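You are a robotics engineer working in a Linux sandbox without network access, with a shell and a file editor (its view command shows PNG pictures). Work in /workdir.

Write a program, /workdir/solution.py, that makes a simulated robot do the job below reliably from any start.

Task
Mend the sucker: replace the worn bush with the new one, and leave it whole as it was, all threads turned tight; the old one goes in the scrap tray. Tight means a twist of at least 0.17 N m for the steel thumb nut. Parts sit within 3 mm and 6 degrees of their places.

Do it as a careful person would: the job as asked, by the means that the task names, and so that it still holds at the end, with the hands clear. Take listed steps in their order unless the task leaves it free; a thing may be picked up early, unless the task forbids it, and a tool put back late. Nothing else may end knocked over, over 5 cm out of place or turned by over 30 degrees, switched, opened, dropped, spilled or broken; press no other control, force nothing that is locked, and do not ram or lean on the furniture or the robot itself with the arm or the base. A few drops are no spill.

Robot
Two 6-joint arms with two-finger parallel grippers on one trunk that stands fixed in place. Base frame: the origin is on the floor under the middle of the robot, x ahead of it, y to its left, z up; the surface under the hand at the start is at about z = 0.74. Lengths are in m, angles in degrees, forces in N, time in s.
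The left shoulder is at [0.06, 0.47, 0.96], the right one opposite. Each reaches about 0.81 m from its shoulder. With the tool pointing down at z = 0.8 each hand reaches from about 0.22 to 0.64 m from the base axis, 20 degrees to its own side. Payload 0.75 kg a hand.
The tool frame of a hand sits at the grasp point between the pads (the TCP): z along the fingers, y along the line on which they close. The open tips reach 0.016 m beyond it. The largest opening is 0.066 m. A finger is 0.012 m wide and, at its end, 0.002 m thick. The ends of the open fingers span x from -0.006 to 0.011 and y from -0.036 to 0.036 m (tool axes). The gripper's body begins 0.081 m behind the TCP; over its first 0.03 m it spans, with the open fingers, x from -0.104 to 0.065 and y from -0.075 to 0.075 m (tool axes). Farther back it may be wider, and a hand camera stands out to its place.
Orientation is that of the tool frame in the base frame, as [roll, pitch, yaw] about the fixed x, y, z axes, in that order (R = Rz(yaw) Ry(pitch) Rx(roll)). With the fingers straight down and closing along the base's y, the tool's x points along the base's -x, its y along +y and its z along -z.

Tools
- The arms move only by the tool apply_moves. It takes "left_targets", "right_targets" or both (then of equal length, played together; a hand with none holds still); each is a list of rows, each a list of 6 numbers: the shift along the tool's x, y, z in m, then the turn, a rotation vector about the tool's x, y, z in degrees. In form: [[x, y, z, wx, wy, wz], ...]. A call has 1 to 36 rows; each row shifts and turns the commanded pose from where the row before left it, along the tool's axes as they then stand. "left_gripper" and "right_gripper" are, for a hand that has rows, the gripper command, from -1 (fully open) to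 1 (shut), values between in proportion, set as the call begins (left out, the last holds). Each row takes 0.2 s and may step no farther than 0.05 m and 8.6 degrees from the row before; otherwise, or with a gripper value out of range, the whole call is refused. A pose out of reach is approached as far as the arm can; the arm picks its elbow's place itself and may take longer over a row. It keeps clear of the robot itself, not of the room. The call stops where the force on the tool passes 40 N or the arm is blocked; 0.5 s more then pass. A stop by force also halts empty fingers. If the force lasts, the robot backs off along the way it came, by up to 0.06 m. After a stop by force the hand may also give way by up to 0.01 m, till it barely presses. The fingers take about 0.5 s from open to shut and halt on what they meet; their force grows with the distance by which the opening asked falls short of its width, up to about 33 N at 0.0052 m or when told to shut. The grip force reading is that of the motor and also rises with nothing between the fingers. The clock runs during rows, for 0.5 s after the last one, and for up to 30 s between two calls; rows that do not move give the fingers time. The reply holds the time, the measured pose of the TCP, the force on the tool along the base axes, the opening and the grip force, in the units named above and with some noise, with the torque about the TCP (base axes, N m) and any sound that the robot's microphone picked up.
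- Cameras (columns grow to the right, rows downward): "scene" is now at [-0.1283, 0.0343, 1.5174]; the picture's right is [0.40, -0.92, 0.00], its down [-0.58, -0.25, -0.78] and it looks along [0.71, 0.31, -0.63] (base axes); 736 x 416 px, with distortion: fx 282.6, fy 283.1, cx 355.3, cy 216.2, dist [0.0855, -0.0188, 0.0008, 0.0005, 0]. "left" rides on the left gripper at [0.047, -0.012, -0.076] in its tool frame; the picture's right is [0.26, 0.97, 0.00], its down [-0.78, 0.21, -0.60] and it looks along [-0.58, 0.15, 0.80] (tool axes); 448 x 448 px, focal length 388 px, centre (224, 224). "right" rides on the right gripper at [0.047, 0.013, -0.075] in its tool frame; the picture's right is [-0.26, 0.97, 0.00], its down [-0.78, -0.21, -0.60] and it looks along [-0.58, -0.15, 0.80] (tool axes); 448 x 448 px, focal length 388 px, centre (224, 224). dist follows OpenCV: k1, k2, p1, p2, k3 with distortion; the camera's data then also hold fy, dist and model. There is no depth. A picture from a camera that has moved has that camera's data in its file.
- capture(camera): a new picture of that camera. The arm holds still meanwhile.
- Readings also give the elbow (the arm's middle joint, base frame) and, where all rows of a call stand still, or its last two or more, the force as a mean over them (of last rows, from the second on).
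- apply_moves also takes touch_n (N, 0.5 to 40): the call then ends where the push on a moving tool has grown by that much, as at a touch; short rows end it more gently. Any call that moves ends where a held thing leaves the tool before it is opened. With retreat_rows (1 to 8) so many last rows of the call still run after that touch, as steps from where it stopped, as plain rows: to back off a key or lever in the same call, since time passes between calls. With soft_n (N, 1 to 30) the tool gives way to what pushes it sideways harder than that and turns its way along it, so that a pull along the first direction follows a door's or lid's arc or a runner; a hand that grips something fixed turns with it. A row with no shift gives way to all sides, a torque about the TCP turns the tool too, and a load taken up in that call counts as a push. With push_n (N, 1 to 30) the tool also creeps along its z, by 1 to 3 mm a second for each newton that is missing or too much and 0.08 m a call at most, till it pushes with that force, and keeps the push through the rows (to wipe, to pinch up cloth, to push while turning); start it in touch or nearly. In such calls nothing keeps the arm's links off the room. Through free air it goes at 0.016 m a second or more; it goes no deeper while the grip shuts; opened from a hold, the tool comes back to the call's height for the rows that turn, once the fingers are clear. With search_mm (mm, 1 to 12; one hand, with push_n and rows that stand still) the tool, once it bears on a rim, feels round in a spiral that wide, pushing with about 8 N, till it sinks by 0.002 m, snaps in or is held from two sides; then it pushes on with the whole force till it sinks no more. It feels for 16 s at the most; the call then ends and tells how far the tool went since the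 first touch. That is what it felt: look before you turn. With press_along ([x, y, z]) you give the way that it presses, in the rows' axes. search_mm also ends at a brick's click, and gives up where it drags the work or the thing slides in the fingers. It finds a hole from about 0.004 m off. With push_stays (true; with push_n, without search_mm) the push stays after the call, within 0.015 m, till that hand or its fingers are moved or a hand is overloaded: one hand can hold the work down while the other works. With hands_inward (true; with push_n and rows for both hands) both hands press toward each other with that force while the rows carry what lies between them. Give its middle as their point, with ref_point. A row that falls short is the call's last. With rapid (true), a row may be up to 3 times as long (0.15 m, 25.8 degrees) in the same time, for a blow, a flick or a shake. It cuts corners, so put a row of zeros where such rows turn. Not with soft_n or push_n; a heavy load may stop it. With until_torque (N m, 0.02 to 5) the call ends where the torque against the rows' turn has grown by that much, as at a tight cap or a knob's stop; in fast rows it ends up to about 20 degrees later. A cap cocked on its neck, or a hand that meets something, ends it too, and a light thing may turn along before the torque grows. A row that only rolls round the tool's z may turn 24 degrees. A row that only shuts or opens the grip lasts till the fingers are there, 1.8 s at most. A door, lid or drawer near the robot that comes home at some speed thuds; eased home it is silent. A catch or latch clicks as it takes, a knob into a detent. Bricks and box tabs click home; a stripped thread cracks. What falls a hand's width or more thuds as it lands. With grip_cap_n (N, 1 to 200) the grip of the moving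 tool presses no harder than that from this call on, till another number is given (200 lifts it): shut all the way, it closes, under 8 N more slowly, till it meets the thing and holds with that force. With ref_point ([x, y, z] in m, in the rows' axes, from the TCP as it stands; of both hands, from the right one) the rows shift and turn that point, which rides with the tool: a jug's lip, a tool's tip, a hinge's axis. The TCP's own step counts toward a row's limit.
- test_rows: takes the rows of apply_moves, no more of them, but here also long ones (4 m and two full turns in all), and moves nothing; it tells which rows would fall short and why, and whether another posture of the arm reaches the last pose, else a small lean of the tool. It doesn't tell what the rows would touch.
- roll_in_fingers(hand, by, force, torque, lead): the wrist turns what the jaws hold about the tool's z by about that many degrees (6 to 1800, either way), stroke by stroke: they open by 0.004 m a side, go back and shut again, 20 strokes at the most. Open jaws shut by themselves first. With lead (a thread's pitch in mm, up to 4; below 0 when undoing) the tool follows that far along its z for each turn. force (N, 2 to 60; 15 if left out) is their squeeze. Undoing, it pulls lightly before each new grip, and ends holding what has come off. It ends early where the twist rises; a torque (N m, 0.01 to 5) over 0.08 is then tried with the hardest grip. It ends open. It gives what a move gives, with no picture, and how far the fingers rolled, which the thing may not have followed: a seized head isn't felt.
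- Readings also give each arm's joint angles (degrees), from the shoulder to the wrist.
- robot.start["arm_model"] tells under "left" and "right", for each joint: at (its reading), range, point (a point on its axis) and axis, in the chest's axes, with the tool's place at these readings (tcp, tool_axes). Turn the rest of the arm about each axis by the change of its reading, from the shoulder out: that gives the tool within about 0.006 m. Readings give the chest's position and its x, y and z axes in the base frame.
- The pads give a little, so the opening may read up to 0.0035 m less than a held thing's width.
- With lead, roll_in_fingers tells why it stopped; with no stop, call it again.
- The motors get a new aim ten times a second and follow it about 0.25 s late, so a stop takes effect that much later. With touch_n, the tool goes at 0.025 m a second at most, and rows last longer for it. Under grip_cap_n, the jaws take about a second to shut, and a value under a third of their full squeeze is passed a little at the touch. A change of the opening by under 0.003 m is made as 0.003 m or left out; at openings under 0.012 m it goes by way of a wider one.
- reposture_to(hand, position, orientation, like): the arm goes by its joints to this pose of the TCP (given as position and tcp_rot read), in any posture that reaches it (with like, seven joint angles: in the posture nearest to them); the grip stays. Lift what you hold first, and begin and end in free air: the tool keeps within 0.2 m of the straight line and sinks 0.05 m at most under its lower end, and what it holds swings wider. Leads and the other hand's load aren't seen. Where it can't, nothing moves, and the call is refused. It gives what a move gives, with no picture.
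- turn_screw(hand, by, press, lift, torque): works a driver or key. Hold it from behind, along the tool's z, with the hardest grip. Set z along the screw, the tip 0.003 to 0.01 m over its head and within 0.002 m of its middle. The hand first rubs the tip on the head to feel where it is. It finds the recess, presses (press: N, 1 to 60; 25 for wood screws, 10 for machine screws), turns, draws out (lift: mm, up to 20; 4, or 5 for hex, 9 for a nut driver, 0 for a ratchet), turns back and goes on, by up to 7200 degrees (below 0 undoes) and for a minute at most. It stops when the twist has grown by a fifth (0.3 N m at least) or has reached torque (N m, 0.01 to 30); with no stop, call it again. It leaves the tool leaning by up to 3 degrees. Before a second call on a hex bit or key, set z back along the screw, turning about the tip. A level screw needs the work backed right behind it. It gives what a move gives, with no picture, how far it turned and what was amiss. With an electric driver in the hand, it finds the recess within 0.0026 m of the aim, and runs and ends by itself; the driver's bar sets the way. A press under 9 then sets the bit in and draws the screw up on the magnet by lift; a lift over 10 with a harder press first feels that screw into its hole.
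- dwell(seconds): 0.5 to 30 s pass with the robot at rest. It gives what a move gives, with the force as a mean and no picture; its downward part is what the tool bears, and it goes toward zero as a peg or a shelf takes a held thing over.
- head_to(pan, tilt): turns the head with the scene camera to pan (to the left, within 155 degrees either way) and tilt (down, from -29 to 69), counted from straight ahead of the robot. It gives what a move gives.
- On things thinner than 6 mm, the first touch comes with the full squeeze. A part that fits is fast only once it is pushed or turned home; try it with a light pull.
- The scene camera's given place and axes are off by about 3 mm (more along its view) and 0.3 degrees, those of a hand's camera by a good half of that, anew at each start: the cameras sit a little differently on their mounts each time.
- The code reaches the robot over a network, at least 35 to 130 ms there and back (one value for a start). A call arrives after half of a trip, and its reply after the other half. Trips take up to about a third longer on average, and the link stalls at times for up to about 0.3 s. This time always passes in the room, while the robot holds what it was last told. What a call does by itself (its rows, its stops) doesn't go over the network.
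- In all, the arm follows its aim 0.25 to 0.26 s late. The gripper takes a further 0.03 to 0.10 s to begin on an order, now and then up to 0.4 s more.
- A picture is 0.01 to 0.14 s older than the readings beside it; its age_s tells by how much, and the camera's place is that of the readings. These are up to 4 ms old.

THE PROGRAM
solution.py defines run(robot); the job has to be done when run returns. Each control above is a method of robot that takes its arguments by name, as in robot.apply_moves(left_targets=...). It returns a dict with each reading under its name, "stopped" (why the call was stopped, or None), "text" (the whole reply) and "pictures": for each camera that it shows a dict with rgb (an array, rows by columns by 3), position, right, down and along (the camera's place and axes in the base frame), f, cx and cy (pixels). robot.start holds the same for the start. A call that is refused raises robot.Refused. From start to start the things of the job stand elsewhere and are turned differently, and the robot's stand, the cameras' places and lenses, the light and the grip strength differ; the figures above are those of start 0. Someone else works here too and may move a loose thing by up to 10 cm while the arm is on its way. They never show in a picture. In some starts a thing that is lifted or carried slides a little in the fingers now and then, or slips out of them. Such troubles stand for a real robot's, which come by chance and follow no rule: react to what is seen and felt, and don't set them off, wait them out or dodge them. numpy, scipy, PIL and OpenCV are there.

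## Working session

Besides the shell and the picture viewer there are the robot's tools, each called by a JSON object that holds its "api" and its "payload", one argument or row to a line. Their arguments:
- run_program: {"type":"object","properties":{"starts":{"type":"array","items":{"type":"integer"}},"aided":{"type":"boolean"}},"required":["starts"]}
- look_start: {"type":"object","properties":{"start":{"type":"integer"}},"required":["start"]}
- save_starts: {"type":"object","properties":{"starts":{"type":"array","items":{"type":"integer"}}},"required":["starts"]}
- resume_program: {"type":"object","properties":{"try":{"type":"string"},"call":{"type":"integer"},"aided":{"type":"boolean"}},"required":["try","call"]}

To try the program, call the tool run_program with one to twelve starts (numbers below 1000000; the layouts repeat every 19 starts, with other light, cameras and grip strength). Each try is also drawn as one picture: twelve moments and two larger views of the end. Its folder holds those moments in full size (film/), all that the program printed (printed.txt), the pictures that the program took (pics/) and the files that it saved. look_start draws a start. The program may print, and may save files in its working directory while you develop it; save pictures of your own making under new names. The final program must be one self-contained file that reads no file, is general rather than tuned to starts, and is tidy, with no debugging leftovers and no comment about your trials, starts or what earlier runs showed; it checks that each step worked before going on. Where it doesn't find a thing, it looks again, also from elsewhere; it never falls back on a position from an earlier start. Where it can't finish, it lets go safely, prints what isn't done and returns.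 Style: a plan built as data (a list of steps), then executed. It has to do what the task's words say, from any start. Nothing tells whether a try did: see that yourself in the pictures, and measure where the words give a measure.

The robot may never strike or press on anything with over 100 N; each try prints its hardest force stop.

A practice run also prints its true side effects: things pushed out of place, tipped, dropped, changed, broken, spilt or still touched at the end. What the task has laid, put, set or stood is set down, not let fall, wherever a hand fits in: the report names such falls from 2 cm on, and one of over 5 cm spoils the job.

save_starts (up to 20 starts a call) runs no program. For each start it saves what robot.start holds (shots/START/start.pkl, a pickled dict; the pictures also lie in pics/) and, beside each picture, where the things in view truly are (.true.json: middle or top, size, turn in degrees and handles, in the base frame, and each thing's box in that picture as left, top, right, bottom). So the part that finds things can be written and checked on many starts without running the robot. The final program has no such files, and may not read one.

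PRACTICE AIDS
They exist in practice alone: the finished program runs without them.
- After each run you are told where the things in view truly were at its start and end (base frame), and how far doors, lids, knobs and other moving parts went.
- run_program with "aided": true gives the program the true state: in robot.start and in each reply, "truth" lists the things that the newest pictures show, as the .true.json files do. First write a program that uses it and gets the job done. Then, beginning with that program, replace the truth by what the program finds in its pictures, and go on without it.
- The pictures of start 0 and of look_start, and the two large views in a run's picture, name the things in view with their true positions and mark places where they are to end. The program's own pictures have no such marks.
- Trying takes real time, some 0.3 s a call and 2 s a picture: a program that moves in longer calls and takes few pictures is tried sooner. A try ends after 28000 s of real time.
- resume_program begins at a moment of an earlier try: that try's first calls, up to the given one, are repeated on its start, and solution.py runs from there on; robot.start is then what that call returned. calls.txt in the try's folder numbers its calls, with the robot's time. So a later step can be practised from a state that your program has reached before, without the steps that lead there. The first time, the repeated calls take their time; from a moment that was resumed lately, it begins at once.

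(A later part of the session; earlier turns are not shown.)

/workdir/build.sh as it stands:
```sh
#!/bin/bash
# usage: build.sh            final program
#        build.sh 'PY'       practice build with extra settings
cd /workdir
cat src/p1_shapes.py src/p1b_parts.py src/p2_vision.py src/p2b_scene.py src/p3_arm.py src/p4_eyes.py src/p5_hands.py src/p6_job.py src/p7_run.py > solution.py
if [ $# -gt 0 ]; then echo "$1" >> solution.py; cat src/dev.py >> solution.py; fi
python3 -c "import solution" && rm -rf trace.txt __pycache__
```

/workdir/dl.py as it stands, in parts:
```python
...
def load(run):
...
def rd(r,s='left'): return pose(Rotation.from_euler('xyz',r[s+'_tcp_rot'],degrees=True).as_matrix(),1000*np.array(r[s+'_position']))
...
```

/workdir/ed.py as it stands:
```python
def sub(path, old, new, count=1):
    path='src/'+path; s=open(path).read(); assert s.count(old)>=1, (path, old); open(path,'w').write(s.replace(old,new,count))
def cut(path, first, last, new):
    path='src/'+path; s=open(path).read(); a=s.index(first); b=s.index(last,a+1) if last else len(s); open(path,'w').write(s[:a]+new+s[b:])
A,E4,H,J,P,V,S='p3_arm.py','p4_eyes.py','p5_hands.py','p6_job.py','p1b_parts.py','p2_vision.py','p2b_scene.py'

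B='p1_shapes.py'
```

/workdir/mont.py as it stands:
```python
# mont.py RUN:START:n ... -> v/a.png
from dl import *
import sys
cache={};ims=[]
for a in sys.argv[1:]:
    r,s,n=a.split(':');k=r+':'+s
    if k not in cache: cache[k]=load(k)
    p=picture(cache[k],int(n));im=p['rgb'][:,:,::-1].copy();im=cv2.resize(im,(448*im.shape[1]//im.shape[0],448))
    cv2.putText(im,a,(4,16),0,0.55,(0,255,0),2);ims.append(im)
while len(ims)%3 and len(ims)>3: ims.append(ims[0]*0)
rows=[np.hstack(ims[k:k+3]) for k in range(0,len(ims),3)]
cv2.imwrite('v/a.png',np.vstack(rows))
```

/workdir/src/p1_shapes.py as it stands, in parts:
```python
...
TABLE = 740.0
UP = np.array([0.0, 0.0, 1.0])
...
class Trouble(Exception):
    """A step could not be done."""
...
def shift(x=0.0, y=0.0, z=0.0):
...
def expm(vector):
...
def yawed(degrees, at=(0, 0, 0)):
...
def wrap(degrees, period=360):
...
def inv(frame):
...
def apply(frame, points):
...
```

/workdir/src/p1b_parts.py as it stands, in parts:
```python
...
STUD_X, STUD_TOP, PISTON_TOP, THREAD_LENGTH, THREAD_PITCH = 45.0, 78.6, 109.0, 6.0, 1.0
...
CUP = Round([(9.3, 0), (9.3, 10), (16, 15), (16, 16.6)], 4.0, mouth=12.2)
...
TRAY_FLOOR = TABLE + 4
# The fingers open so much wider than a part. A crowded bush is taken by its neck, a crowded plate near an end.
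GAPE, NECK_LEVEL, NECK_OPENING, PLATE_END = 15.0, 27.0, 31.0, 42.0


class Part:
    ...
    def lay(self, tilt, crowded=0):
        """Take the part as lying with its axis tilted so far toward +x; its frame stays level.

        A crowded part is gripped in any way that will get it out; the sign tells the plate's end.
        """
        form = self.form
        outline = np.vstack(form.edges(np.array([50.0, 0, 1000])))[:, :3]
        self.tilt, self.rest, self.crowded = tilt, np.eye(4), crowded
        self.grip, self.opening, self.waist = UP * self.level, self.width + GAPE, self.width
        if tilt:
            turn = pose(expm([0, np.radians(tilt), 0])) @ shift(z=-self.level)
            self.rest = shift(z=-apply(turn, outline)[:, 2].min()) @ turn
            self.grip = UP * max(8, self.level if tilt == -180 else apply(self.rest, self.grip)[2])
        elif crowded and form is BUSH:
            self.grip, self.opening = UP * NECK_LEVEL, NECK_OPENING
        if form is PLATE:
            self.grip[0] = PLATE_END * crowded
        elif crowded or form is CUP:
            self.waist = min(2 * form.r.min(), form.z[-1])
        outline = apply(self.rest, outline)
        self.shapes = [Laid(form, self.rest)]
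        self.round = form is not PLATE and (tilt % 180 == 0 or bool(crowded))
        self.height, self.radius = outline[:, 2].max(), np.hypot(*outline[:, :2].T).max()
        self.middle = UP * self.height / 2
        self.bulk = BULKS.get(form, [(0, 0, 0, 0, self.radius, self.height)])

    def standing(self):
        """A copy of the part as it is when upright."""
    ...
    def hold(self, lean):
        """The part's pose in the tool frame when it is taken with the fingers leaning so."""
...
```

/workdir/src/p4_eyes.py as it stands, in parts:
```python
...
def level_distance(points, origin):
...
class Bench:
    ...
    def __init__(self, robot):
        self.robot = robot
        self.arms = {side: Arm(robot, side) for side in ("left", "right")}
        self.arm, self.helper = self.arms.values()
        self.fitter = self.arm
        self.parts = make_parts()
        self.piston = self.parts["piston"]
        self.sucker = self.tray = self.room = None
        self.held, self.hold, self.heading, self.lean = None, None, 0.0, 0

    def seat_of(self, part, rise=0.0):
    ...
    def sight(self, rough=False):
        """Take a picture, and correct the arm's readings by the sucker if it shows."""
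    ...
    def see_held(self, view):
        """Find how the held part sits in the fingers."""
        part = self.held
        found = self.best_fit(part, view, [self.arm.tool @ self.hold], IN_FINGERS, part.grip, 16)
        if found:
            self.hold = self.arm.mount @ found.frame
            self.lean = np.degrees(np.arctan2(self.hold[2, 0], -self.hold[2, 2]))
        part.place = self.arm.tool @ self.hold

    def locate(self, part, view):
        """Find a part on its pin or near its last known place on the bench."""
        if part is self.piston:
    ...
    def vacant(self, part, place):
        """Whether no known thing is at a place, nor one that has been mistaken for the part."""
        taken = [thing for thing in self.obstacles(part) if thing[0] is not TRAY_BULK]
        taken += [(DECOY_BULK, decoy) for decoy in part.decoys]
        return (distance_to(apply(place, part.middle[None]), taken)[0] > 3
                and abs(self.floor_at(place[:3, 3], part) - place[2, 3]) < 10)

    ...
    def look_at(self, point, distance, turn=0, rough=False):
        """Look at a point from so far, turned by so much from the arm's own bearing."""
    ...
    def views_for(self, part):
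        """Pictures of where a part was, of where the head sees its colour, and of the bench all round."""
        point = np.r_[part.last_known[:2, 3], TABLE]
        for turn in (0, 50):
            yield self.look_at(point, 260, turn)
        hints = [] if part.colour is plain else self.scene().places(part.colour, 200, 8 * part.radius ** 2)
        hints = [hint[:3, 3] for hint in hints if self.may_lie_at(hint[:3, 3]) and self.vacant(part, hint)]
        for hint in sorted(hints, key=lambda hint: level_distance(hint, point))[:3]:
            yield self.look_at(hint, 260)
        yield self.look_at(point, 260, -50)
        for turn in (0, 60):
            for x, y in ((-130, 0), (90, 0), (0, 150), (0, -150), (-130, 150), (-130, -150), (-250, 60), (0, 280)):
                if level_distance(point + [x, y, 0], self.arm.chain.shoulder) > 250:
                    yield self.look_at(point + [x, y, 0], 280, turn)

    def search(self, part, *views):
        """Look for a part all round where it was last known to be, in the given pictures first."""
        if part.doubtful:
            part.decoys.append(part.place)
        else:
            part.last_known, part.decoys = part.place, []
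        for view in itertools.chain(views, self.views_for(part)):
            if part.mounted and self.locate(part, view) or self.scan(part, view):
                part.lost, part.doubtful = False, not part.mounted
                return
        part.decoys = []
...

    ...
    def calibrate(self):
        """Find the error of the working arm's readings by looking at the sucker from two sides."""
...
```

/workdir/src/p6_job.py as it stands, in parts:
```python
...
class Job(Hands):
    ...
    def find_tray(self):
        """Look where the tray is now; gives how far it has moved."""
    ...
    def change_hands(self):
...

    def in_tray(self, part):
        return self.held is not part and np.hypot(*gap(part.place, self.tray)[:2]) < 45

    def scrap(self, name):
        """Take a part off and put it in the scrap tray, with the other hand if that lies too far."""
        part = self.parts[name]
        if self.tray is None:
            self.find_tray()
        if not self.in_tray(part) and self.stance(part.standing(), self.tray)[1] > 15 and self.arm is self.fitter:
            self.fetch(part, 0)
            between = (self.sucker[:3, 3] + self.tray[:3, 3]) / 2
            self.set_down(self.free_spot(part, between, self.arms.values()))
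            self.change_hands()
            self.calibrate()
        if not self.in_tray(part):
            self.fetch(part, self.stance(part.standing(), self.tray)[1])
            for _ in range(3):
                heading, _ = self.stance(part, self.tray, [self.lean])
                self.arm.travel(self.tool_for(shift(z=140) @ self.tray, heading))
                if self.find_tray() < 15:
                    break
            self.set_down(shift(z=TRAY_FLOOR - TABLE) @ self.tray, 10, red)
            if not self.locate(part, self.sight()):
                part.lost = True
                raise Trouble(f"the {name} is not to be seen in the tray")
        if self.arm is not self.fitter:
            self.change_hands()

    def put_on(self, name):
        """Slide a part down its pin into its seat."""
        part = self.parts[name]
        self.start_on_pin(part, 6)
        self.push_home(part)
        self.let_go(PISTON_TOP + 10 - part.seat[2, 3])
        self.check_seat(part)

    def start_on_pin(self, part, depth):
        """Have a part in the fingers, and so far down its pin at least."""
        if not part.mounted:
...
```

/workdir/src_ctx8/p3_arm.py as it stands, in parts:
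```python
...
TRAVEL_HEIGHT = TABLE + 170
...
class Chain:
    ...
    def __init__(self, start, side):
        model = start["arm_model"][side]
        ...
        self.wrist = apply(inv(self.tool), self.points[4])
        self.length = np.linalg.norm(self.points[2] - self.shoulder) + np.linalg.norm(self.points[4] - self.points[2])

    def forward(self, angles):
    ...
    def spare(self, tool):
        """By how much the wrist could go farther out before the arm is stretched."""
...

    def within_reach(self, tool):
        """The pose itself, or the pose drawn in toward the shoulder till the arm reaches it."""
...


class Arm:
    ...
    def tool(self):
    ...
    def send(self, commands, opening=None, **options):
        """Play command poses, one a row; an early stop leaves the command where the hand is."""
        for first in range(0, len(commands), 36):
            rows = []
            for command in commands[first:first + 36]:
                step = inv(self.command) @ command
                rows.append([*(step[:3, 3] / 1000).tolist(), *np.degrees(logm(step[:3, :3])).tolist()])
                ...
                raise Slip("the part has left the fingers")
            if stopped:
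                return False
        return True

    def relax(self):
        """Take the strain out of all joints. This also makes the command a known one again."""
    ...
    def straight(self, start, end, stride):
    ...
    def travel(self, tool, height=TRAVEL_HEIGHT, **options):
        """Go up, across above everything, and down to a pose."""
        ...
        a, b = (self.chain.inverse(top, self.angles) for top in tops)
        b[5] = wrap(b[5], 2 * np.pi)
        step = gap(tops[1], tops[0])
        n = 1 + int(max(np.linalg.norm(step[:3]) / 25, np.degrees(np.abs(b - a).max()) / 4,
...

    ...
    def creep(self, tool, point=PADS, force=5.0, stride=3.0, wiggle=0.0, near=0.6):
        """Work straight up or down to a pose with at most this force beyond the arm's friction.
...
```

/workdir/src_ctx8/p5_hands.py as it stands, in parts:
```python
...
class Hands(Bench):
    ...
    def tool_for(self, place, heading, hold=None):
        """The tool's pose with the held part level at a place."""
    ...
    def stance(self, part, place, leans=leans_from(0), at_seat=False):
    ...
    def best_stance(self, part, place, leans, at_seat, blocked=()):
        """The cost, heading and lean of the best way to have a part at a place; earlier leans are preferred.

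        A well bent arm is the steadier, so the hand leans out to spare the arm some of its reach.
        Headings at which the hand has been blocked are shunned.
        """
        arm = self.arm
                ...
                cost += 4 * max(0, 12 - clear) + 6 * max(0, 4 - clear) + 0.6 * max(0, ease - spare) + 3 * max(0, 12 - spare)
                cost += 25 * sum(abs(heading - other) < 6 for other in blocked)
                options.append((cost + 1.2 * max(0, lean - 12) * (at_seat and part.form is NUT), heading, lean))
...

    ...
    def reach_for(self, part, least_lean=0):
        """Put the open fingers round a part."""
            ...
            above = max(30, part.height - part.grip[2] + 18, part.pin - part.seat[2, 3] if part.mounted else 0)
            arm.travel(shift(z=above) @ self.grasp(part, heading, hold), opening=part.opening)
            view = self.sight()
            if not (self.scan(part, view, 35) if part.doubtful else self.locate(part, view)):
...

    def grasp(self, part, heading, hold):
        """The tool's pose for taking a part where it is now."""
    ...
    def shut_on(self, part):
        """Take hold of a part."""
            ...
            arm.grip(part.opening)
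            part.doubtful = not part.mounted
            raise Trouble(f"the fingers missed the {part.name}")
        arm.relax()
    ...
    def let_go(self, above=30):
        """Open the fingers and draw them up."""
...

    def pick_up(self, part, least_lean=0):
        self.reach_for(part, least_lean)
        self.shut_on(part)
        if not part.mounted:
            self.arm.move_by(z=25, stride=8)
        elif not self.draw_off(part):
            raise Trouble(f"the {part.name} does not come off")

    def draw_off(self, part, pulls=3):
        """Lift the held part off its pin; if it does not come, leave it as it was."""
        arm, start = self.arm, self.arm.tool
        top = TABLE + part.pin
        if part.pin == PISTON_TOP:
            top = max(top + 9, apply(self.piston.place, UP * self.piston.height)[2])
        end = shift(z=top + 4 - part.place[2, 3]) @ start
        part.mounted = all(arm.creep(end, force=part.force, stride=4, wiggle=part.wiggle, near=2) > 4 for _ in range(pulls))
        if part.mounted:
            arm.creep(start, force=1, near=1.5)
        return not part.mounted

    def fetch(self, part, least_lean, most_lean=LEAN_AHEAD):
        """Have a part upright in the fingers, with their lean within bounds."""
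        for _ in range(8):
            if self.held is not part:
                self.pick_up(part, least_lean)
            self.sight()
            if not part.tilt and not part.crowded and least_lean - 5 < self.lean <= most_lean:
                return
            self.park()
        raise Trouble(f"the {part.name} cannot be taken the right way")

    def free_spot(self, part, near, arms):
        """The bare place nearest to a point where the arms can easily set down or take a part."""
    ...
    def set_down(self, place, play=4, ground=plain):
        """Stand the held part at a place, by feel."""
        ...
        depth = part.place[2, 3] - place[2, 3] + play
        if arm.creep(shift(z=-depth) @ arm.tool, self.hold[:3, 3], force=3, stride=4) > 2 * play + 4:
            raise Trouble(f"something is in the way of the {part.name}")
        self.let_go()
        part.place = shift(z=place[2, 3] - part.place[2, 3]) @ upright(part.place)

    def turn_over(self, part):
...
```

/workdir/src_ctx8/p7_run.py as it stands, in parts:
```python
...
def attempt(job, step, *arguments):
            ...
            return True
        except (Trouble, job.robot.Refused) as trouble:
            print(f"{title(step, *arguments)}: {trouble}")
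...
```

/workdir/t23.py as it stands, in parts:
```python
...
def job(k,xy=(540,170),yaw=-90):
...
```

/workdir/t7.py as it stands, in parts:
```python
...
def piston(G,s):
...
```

View /workdir/v/a.png

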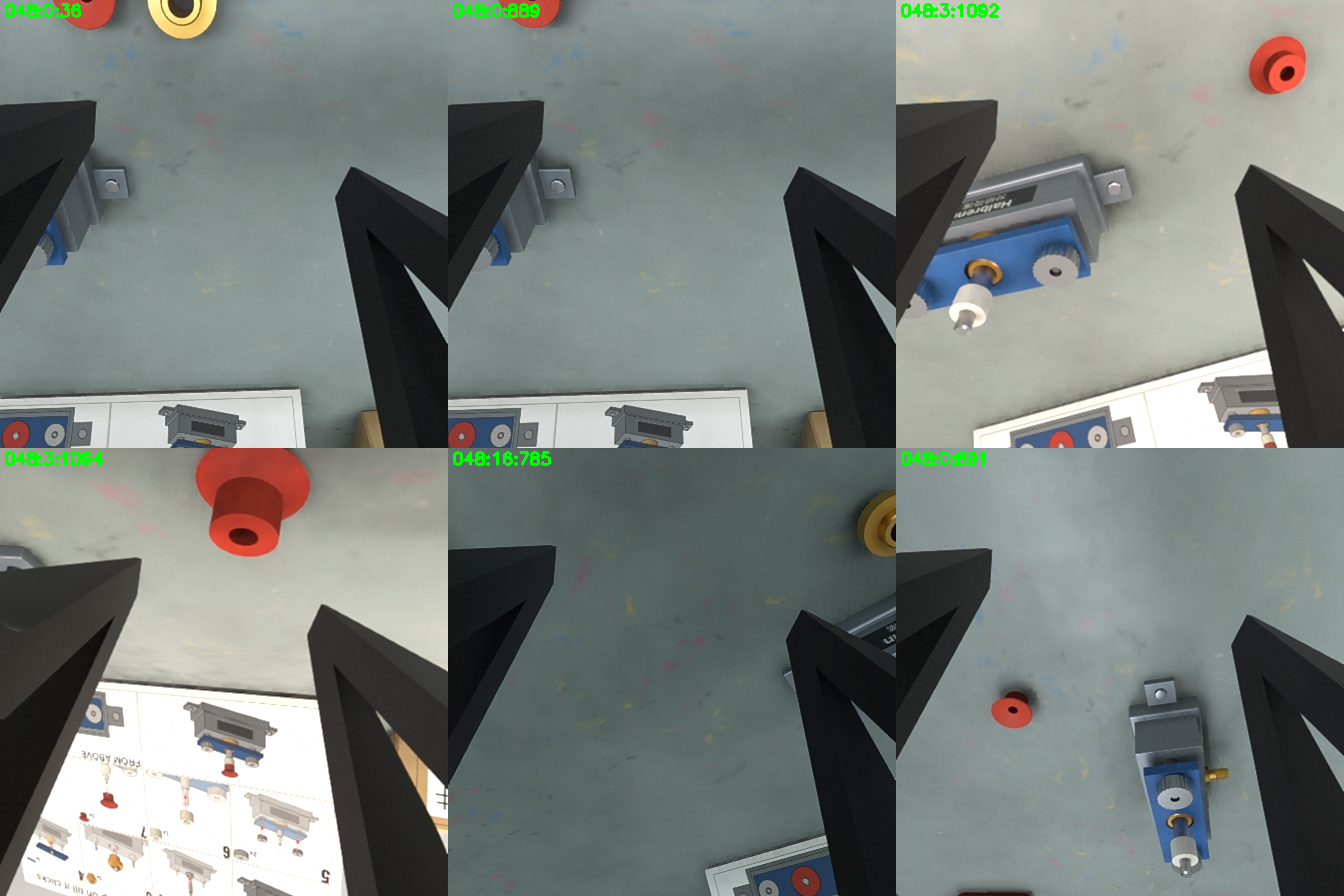

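```bash
cd /workdir && python3 - <<'E'
from ed import *
# arm
sub(A,'''        self.length = np.linalg.norm(self.points[2] - self.shoulder) + np.linalg.norm(self.points[4] - self.points[2])
''','''        self.length = np.linalg.norm(self.points[[1, 4]] - self.points[2], axis=1).sum()
''')
sub(A,'''    def within_reach(self, tool):''','''    def wrist_bend(self, tool):
        """By how many degrees the fingers point below or beside the forearm; at zero the wrist flips over."""
        arm = apply(tool, self.wrist) - self.shoulder
        distance = np.linalg.norm(arm)
        slope = np.arcsin(arm[2] / distance) - np.arccos(min(1, distance / self.length))
        forearm = expm(UP * np.arctan2(arm[1], arm[0])) @ expm([0, -slope, 0])
        _, beside, above = tool[:3, 2] @ forearm
        return np.degrees(np.arcsin(min(1, np.hypot(beside, min(above, 0)))))

    def within_reach(self, tool):''')
cut(A,'''        for first in range(0, len(commands), 36):''','''                step = inv(self.command) @ command''','''        while commands:
            rows = []
            for command in commands[:36]:
''')
sub(A,'''            if stopped:
                return False
        return True
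''','''            if stopped:
                return False
            commands = commands[36:] and self.straight(self.command, commands[36], 30) + commands[37:]
        return True
''')
sub(A,'''        b[5] = wrap(b[5], 2 * np.pi)
''','''        b[3:] = wrap(b[3:] if b[4] > 0 else b[3:] * [1, -1, 1] + [np.pi, 0, np.pi], 2 * np.pi)
''')
# hands
sub(H,'''                cost += 25 * sum(abs''','''                cost += 5 * max(0, 20 - arm.chain.wrist_bend(error @ shift(z=TRAVEL_HEIGHT - tool[2, 3]) @ tool))
                cost += 25 * sum(abs''')
sub(H,'''            arm.travel(shift(z=above) @ self.grasp(part, heading, hold), opening=part.opening)
''','''            back = apply(yawed(heading), np.array([0 if part.mounted else -0.7 * max(0, lean - 15), 0, above]))
            arm.travel(shift(*back) @ self.grasp(part, heading, hold), opening=part.opening)
''')
sub(H,'''            part.doubtful = not part.mounted
            raise''','''            part.last_known, part.doubtful = part.place, not part.mounted
            raise''')
cut(H,'    def pick_up(','    def fetch(','''    def pick_up(self, part, least_lean=0):
        """Take a part off its pin or off the bench."""
        arm = self.arm
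        self.reach_for(part, least_lean)
        self.shut_on(part)
        if part.mounted:
            if not self.draw_off(part):
                raise Trouble(f"the {part.name} does not come off")
        elif arm.creep(shift(z=20) @ arm.tool, force=8, stride=8, near=6) > 10:
            self.let_go()
            part.lost = part.doubtful = True
            raise Trouble(f"the {part.name} does not lift")
        else:
            self.sight()

    def draw_off(self, part, pulls=3):
        """Lift the held part off its pin; if it does not come, leave it as it was."""
        arm, start, foot = self.arm, self.arm.tool, part.place[2, 3]
        top = TABLE + part.pin
        if part.pin == PISTON_TOP:
            top = max(top + 9, apply(self.piston.place, UP * self.piston.height)[2])
        for _ in range(pulls):
            end = shift(z=top + 4 - (start @ self.hold)[2, 3]) @ start
            if arm.creep(end, force=part.force, stride=4, wiggle=part.wiggle, near=2) < 4:
                self.sight()
                if part.place[2, 3] > top - 1.5:
                    part.mounted = False
                    return True
        arm.creep(shift(z=foot - (start @ self.hold)[2, 3]) @ start, force=1, near=1.5)
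        return False

''')
sub(H,'''                self.pick_up(part, least_lean)
            self.sight()
''','''                self.pick_up(part, least_lean)
            else:
                self.sight()
''')
sub(H,'''> 2 * play + 4:
            raise Trouble''','''> 2 * play + 4:
            if not self.see_held(self.sight()):
                self.let_go()
                part.lost = True
            raise Trouble''')
sub(E4,'''        """Find how the held part sits in the fingers."""''','''        """Find how the held part sits in the fingers, if it shows there."""''')
sub(E4,'''        part.place = self.arm.tool @ self.hold

''','''        part.place = self.arm.tool @ self.hold
        return found is not None

''')
sub(E4,'''        if part.doubtful:
            part.decoys''','''        if part.doubtful and part.last_known is not None:
            part.decoys''')
sub(H,'''            part.last_known, part.doubtful = part.place, not part.mounted
''','''            part.doubtful = not part.mounted
''')
sub(P,'''        elif crowded or form is CUP:
            self.waist = min(2 * form.r.min(), form.z[-1])
''','''        elif form is CUP:
            self.waist = SQUASHED_CUP
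        elif crowded:
            self.waist = min(2 * form.r.min(), form.z[-1])
''')
sub(P,'''GAPE, NECK_LEVEL, NECK_OPENING, PLATE_END = 15.0, 27.0, 31.0, 42.0
''','''GAPE, NECK_LEVEL, NECK_OPENING, PLATE_END = 15.0, 27.0, 31.0, 42.0
SQUASHED_CUP = 12.0
''')
E
cat > t29.py <<'E'
from t23 import *
from dl import load,rd
J=job(7);ch=J.arm.chain
D=load('048:10')
for n,name,kw,r in D['log']:
    if n in (300,516,518,522): print(r['left_joint angles'],round(ch.wrist_bend(rd(r)),1))
p=J.parts['new bush']
for d in (250,280,310,340,370,400,430,460):
    row=[]
    for lean in (-35,20,40):
        place=shift(*(ch.shoulder[:2]+d*np.array([.85,-.53])),TABLE);J.held=p;J.hold=p.hold(lean)
        c,h,l=J.best_stance(p,place,[lean],False);tool=J.tool_for(place,h)
        row.append(f'lean {lean} cost {c:.0f} h {h+32:.0f} bend {ch.wrist_bend(shift(z=TRAVEL_HEIGHT-tool[2,3])@tool):.0f} spare {ch.spare(tool):.0f}')
    print(d,' | '.join(row))
E
python3 t29.py
```

```text
[34.0, 52.0, 0.0, 52.0, 4.5, 68.5, 6.9] 68.4
[35.8, 39.9, 0.0, 94.9, -11.9, 79.1, -17.5] 79.4
[29.7, -11.7, 0.0, 151.0, -11.9, 1.9, 12.3] 3.4
[29.9, -16.6, 0.0, 149.1, -4.0, 9.4, 4.3] 10.7
250 lean -35 cost 0 h 0 bend 88 spare 208 | lean 20 cost 0 h 0 bend 39 spare 413 | lean 40 cost 1 h -15 bend 27 spare 405
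280 lean -35 cost 0 h 0 bend 85 spare 179 | lean 20 cost 0 h 0 bend 38 spare 383 | lean 40 cost 1 h -15 bend 23 spare 390
310 lean -35 cost 0 h 0 bend 83 spare 150 | lean 20 cost 0 h 0 bend 37 spare 353 | lean 40 cost 1 h -15 bend 20 spare 371
340 lean -35 cost 0 h 0 bend 79 spare 121 | lean 20 cost 0 h 0 bend 37 spare 323 | lean 40 cost 1 h -22 bend 26 spare 340
370 lean -35 cost 0 h -7 bend 76 spare 92 | lean 20 cost 0 h 0 bend 38 spare 293 | lean 40 cost 1 h -22 bend 25 spare 315
400 lean -35 cost 2 h -30 bend 75 spare 74 | lean 20 cost 0 h 0 bend 39 spare 263 | lean 40 cost 1 h -22 bend 25 spare 289
430 lean -35 cost 2 h -37 bend 73 spare 52 | lean 20 cost 0 h 0 bend 40 spare 233 | lean 40 cost 1 h -22 bend 25 spare 262
460 lean -35 cost 4 h -75 bend 90 spare 78 | lean 20 cost 0 h 0 bend 43 spare 203 | lean 40 cost 1 h -22 bend 26 spare 235
```

```bash
cd /workdir && python3 - <<'E'
from ed import *
sub(H,'''                cost += 5 * max(0, 20 - arm.chain.wrist_bend(error @ shift(z=TRAVEL_HEIGHT - tool[2, 3]) @ tool))
''','''                cost += 5 * max(0, 20 - min(arm.chain.wrist_bend(error @ shift(z=up) @ tool) for up in (0, 80)))
''')
E
sed -i 's/bend {ch.wrist_bend(shift(z=TRAVEL_HEIGHT-tool\[2,3\])@tool):.0f}/bend {[round(ch.wrist_bend(shift(z=u)@tool)) for u in (0,40,80,120,160)]}/' t29.py; python3 t29.py | tail -8; python3 t23.py | cut -c1-170
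```

```text
250 lean -35 cost 0 h 0 bend [69, 75, 81, 88, 85] spare 208 | lean 20 cost 3 h -52 bend [22, 30, 39, 48, 57] spare 378 | lean 40 cost 1 h -22 bend [27, 27, 27, 31, 39] spare 400
280 lean -35 cost 0 h 0 bend [73, 78, 84, 89, 82] spare 179 | lean 20 cost 2 h -45 bend [20, 27, 35, 44, 53] spare 357 | lean 40 cost 1 h -22 bend [25, 25, 25, 27, 34] spare 384
310 lean -35 cost 0 h 0 bend [77, 82, 88, 86, 80] spare 150 | lean 20 cost 2 h -45 bend [22, 28, 36, 44, 52] spare 328 | lean 40 cost 1 h -22 bend [23, 23, 23, 25, 31] spare 364
340 lean -35 cost 0 h 0 bend [82, 86, 88, 83, 76] spare 121 | lean 20 cost 2 h -45 bend [23, 30, 37, 44, 52] spare 298 | lean 40 cost 1 h -22 bend [22, 22, 22, 24, 29] spare 340
370 lean -35 cost 0 h -7 bend [86, 89, 84, 79, 73] spare 92 | lean 20 cost 2 h -37 bend [22, 28, 35, 42, 50] spare 276 | lean 40 cost 1 h -22 bend [21, 21, 21, 23, 28] spare 315
400 lean -35 cost 2 h -30 bend [87, 88, 84, 78, 73] spare 74 | lean 20 cost 2 h -30 bend [21, 27, 34, 41, 48] spare 252 | lean 40 cost 1 h -22 bend [21, 21, 21, 23, 28] spare 289
430 lean -35 cost 2 h -37 bend [90, 86, 81, 76, 70] spare 52 | lean 20 cost 1 h -22 bend [21, 27, 33, 40, 47] spare 227 | lean 40 cost 1 h 23 bend [20, 20, 20, 23, 28] spare 262
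460 lean -35 cost 4 h -75 bend [75, 78, 83, 87, 88] spare 78 | lean 20 cost 0 h 0 bend [20, 26, 33, 39, 46] spare 203 | lean 40 cost 2 h -30 bend [25, 25, 27, 30, 35] spare 225
(31, 56) c1 h-9 l15 cl6 sp15 0.73
(51, 61) c1 h-10 l21 cl11 sp18 0.72
(64, 65) c1 h-34 l21 cl11 sp14 0.85
(95, 81) c0 h-13 l39 cl13 sp18 0.84
(-31, 104) c0 h-25 l18 cl15 sp15 0.88
(7, 64) c1 h8 l15 cl7 sp11 | c1 h8 l15 cl7 sp11 | c1 h8 l15 cl7 sp11 | c1 h8 l15 cl7 sp11 | c1 h8 l15 cl7 sp11 | c1 h8 l15 cl7 sp11
(0, 45) c1 h0 l12 cl1 sp27 | c1 h0 l12 cl1 sp27 | c1 h0 l12 cl1 sp27 | c1 h0 l12 cl1 sp27 | c1 h0 l12 cl1 sp27 | c1 h0 l12 cl1 sp27
(30, 45) c1 h-2 l15 cl-4 sp20 | c1 h-2 l15 cl-4 sp20 | c1 h-2 l15 cl-4 sp20 | c1 h-2 l15 cl-4 sp20 | c1 h-2 l15 cl-4 sp20 | c1 h-2 l15 cl-4 sp20
(0, -45) c1 h3 l15 cl11 sp107 | c1 h3 l15 cl11 sp107 | c1 h3 l15 cl11 sp107 | c1 h3 l15 cl11 sp107 | c1 h3 l15 cl11 sp107 | c1 h3 l15 cl11 sp107
(30, -50) c1 h15 l15 cl10 sp83 | c1 h15 l15 cl10 sp83 | c1 h15 l15 cl10 sp83 | c1 h15 l15 cl10 sp83 | c1 h15 l15 cl10 sp83 | c1 h15 l15 cl10 sp83
(100, 0) c1 h-85 l18 cl10 sp13 | c1 h-85 l18 cl10 sp13 | c1 h-85 l18 cl10 sp13 | c1 h-85 l18 cl10 sp13 | c1 h-85 l18 cl10 sp13 | c1 h-85 l18 cl10 sp13
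(0, 60) c-1 h-110 l21 cl4 sp-20 | c-1 h-90 l21 cl-8 sp20 | c1 h-70 l27 cl-7 sp9
(0, -60) c-1 h70 l24 cl5 sp26 | c0 h-90 l3 cl-9 sp82 | c-1 h-70 l39 cl10 sp186
(40, -80) c1 h-110 l0 cl28 sp52 | c0 h-90 l3 cl8 sp74 | c0 h-70 l3 cl4 sp76
```

```bash
cd /workdir && python3 - <<'E'
from ed import *
sub(H,'''                cost += 5 * max(0, 20 - min(arm.chain.wrist_bend(error @ shift(z=up) @ tool) for up in (0, 80)))
''','''                cost += 5 * max(0, 15 - arm.chain.wrist_bend(error @ tool))
                cost += 0.3 * max(0, 55 - abs(heading - radial)) * bool(self.held and part.tilt)
''')
sub(A,'''        """By how many degrees the fingers point below or beside the forearm; at zero the wrist flips over."""''','''        """By about how many degrees the fingers point below or beside the forearm; at zero the wrist flips over."""''')
sub(A,'''        return np.degrees(np.arcsin(min(1, np.hypot(beside, min(above, 0)))))
''','''        return np.degrees(max(-above, 0.6 * abs(beside) - 0.8 * above))
''')
sub(H,'''        Headings at which the hand has been blocked are shunned.
''','''        Headings at which the hand has been blocked are shunned. A fallen part is laid down
        askew to the arm, where the wrist can lean both ways to turn it up.
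''')
cut(J,'    def in_tray(','    def put_on(','''    def in_tray(self, part):
        return self.held is not part and level_distance(part.place[:3, 3], self.tray[:3, 3]) < 45

    def scrap(self, name):
        """Take a part off and stand it in the scrap tray, with the other hand if that lies too far.

        A part that has fallen into the tray is taken up once more and set down properly.
        """
        part = self.parts[name]
        if self.tray is None:
            self.find_tray()
        if not self.in_tray(part) or part.doubtful and not self.retaken:
            self.retaken = self.in_tray(part)
            if self.stance(part.standing(), self.tray)[1] > 15 and self.arm is self.fitter:
                self.hand_over(part)
            self.fetch(part, self.stance(part.standing(), self.tray)[1])
            for _ in range(3):
                heading, _ = self.stance(part, self.tray, [self.lean])
                self.arm.travel(self.tool_for(shift(z=140) @ self.tray, heading))
                if self.find_tray() < 15:
                    break
            self.set_down(shift(z=TRAY_FLOOR - TABLE) @ self.tray, 10, red)
            if not self.locate(part, self.sight()):
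                part.lost = True
                raise Trouble(f"the {name} is not to be seen in the tray")
        if self.arm is not self.fitter:
            self.change_hands()

    def hand_over(self, part):
        """Leave a part where the other hand reaches it, and go on with that hand."""
        if not self.in_tray(part):
            self.fetch(part, 0)
            between = (self.sucker[:3, 3] + self.tray[:3, 3]) / 2
            self.set_down(self.free_spot(part, between, self.arms.values()))
        self.change_hands()
        self.calibrate()

''')
sub(E4,'''        self.sucker = self.tray = self.room = None
''','''        self.sucker = self.tray = self.room = None
        self.retaken = False
''')
sub('p7_run.py','''        except (Trouble, job.robot.Refused) as trouble:''','''        except (Trouble, job.robot.Refused, ValueError, cv2.error) as trouble:''')
E
python3 t29.py | tail -8; timeout 500 python3 t28.py 'ring|nut' 3 048:{17,18,7} | sed -E 's/[0-9]+:[a-z]+:ok/+/g'
```

```text
250 lean -35 cost 0 h 0 bend [53, 55, 57, 57, 57] spare 208 | lean 20 cost 2 h -45 bend [17, 25, 33, 40, 45] spare 387 | lean 40 cost 2 h -45 bend [19, 26, 34, 41, 46] spare 372
280 lean -35 cost 0 h 0 bend [55, 56, 57, 57, 57] spare 179 | lean 20 cost 2 h -37 bend [15, 23, 30, 37, 42] spare 365 | lean 40 cost 2 h -45 bend [18, 25, 32, 39, 44] spare 352
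310 lean -35 cost 0 h 0 bend [56, 57, 57, 57, 56] spare 150 | lean 20 cost 2 h -37 bend [17, 24, 31, 36, 41] spare 335 | lean 40 cost 2 h -45 bend [19, 25, 31, 37, 43] spare 329
340 lean -35 cost 0 h 0 bend [57, 57, 57, 57, 56] spare 121 | lean 20 cost 2 h -30 bend [16, 22, 28, 34, 40] spare 312 | lean 40 cost 2 h -45 bend [20, 25, 31, 36, 41] spare 305
370 lean -35 cost 0 h -7 bend [57, 57, 57, 56, 55] spare 92 | lean 20 cost 1 h -22 bend [15, 21, 27, 33, 40] spare 287 | lean 40 cost 2 h -45 bend [21, 26, 31, 36, 41] spare 280
400 lean -35 cost 2 h -30 bend [56, 56, 55, 55, 53] spare 74 | lean 20 cost 1 h -22 bend [18, 23, 28, 35, 40] spare 257 | lean 40 cost 2 h -37 bend [15, 20, 26, 31, 36] spare 267
430 lean -35 cost 2 h -37 bend [55, 55, 54, 53, 52] spare 52 | lean 20 cost 0 h 0 bend [16, 22, 29, 35, 40] spare 233 | lean 40 cost 2 h -37 bend [17, 22, 27, 32, 36] spare 241
460 lean -35 cost 4 h -75 bend [55, 56, 56, 57, 57] spare 78 | lean 20 cost 0 h 0 bend [20, 25, 31, 36, 41] spare 203 | lean 40 cost 2 h -37 bend [19, 23, 28, 32, 37] spare 213
048:17 4.0s + + +
048:18 1.9s + + - + + + 890:MISS - 901:MISS - 928:MISS - 962:MISS 964:rin:FALSE[35, 50] 971:MISS 986:MISS 991:MISS + + + 1050:rin:FALSE[-114, -188]
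048:7 3.8s + + 613:sec:FALSE[36, 52] + 639:sec:FALSE[-286, 291] + + +
```

```bash
cd /workdir && python3 mont.py 048:18:890 048:18:991 048:18:964
```

```text
(no output)
```

View /workdir/v/a.png

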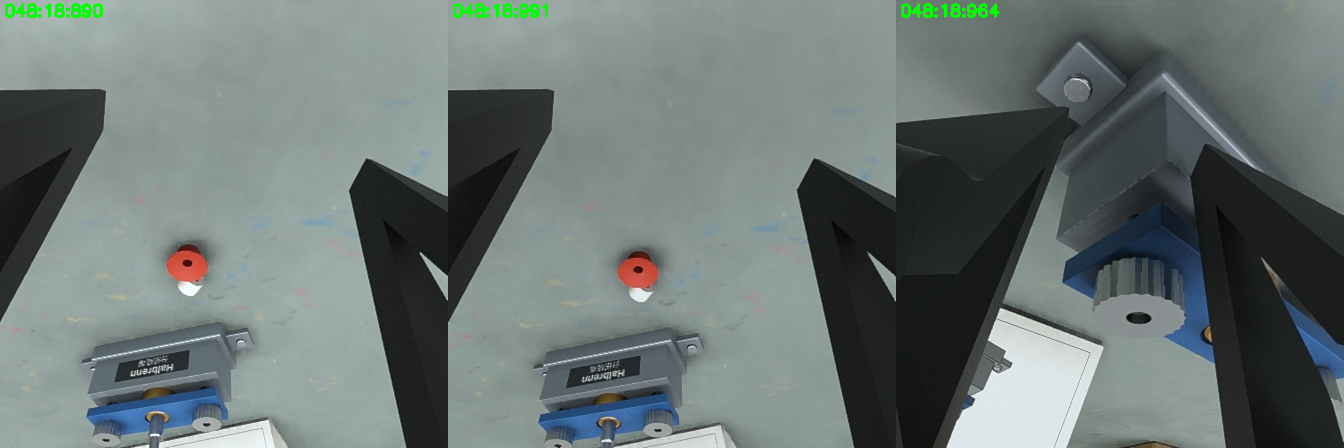

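```bash
cd /workdir && python3 - <<'E'
from ed import *
cut(E4,'''        for turn in (0, 60):''','''    def search(''','''        offsets = ((-130, 0), (90, 0), (0, 150), (0, -150), (-130, 150), (-130, -150), (-250, 60), (0, 280))
        for middle, turn in ((point, 0), (self.sucker[:3, 3], 70)):
            for spot in middle + np.c_[offsets, np.zeros(len(offsets))]:
                if level_distance(spot, self.arm.chain.shoulder) > 250:
                    yield self.look_at(spot, 280, turn)

''')
sub(E4,'taken)[0] > 3','taken)[0] > 0')
E
./build.sh 'DROP=0.25' && rm -rf runs/03* runs/04[0-6]* && df -h . | tail -1
```

```text
/dev/vda        252G  3.6G   78G   5% /
```

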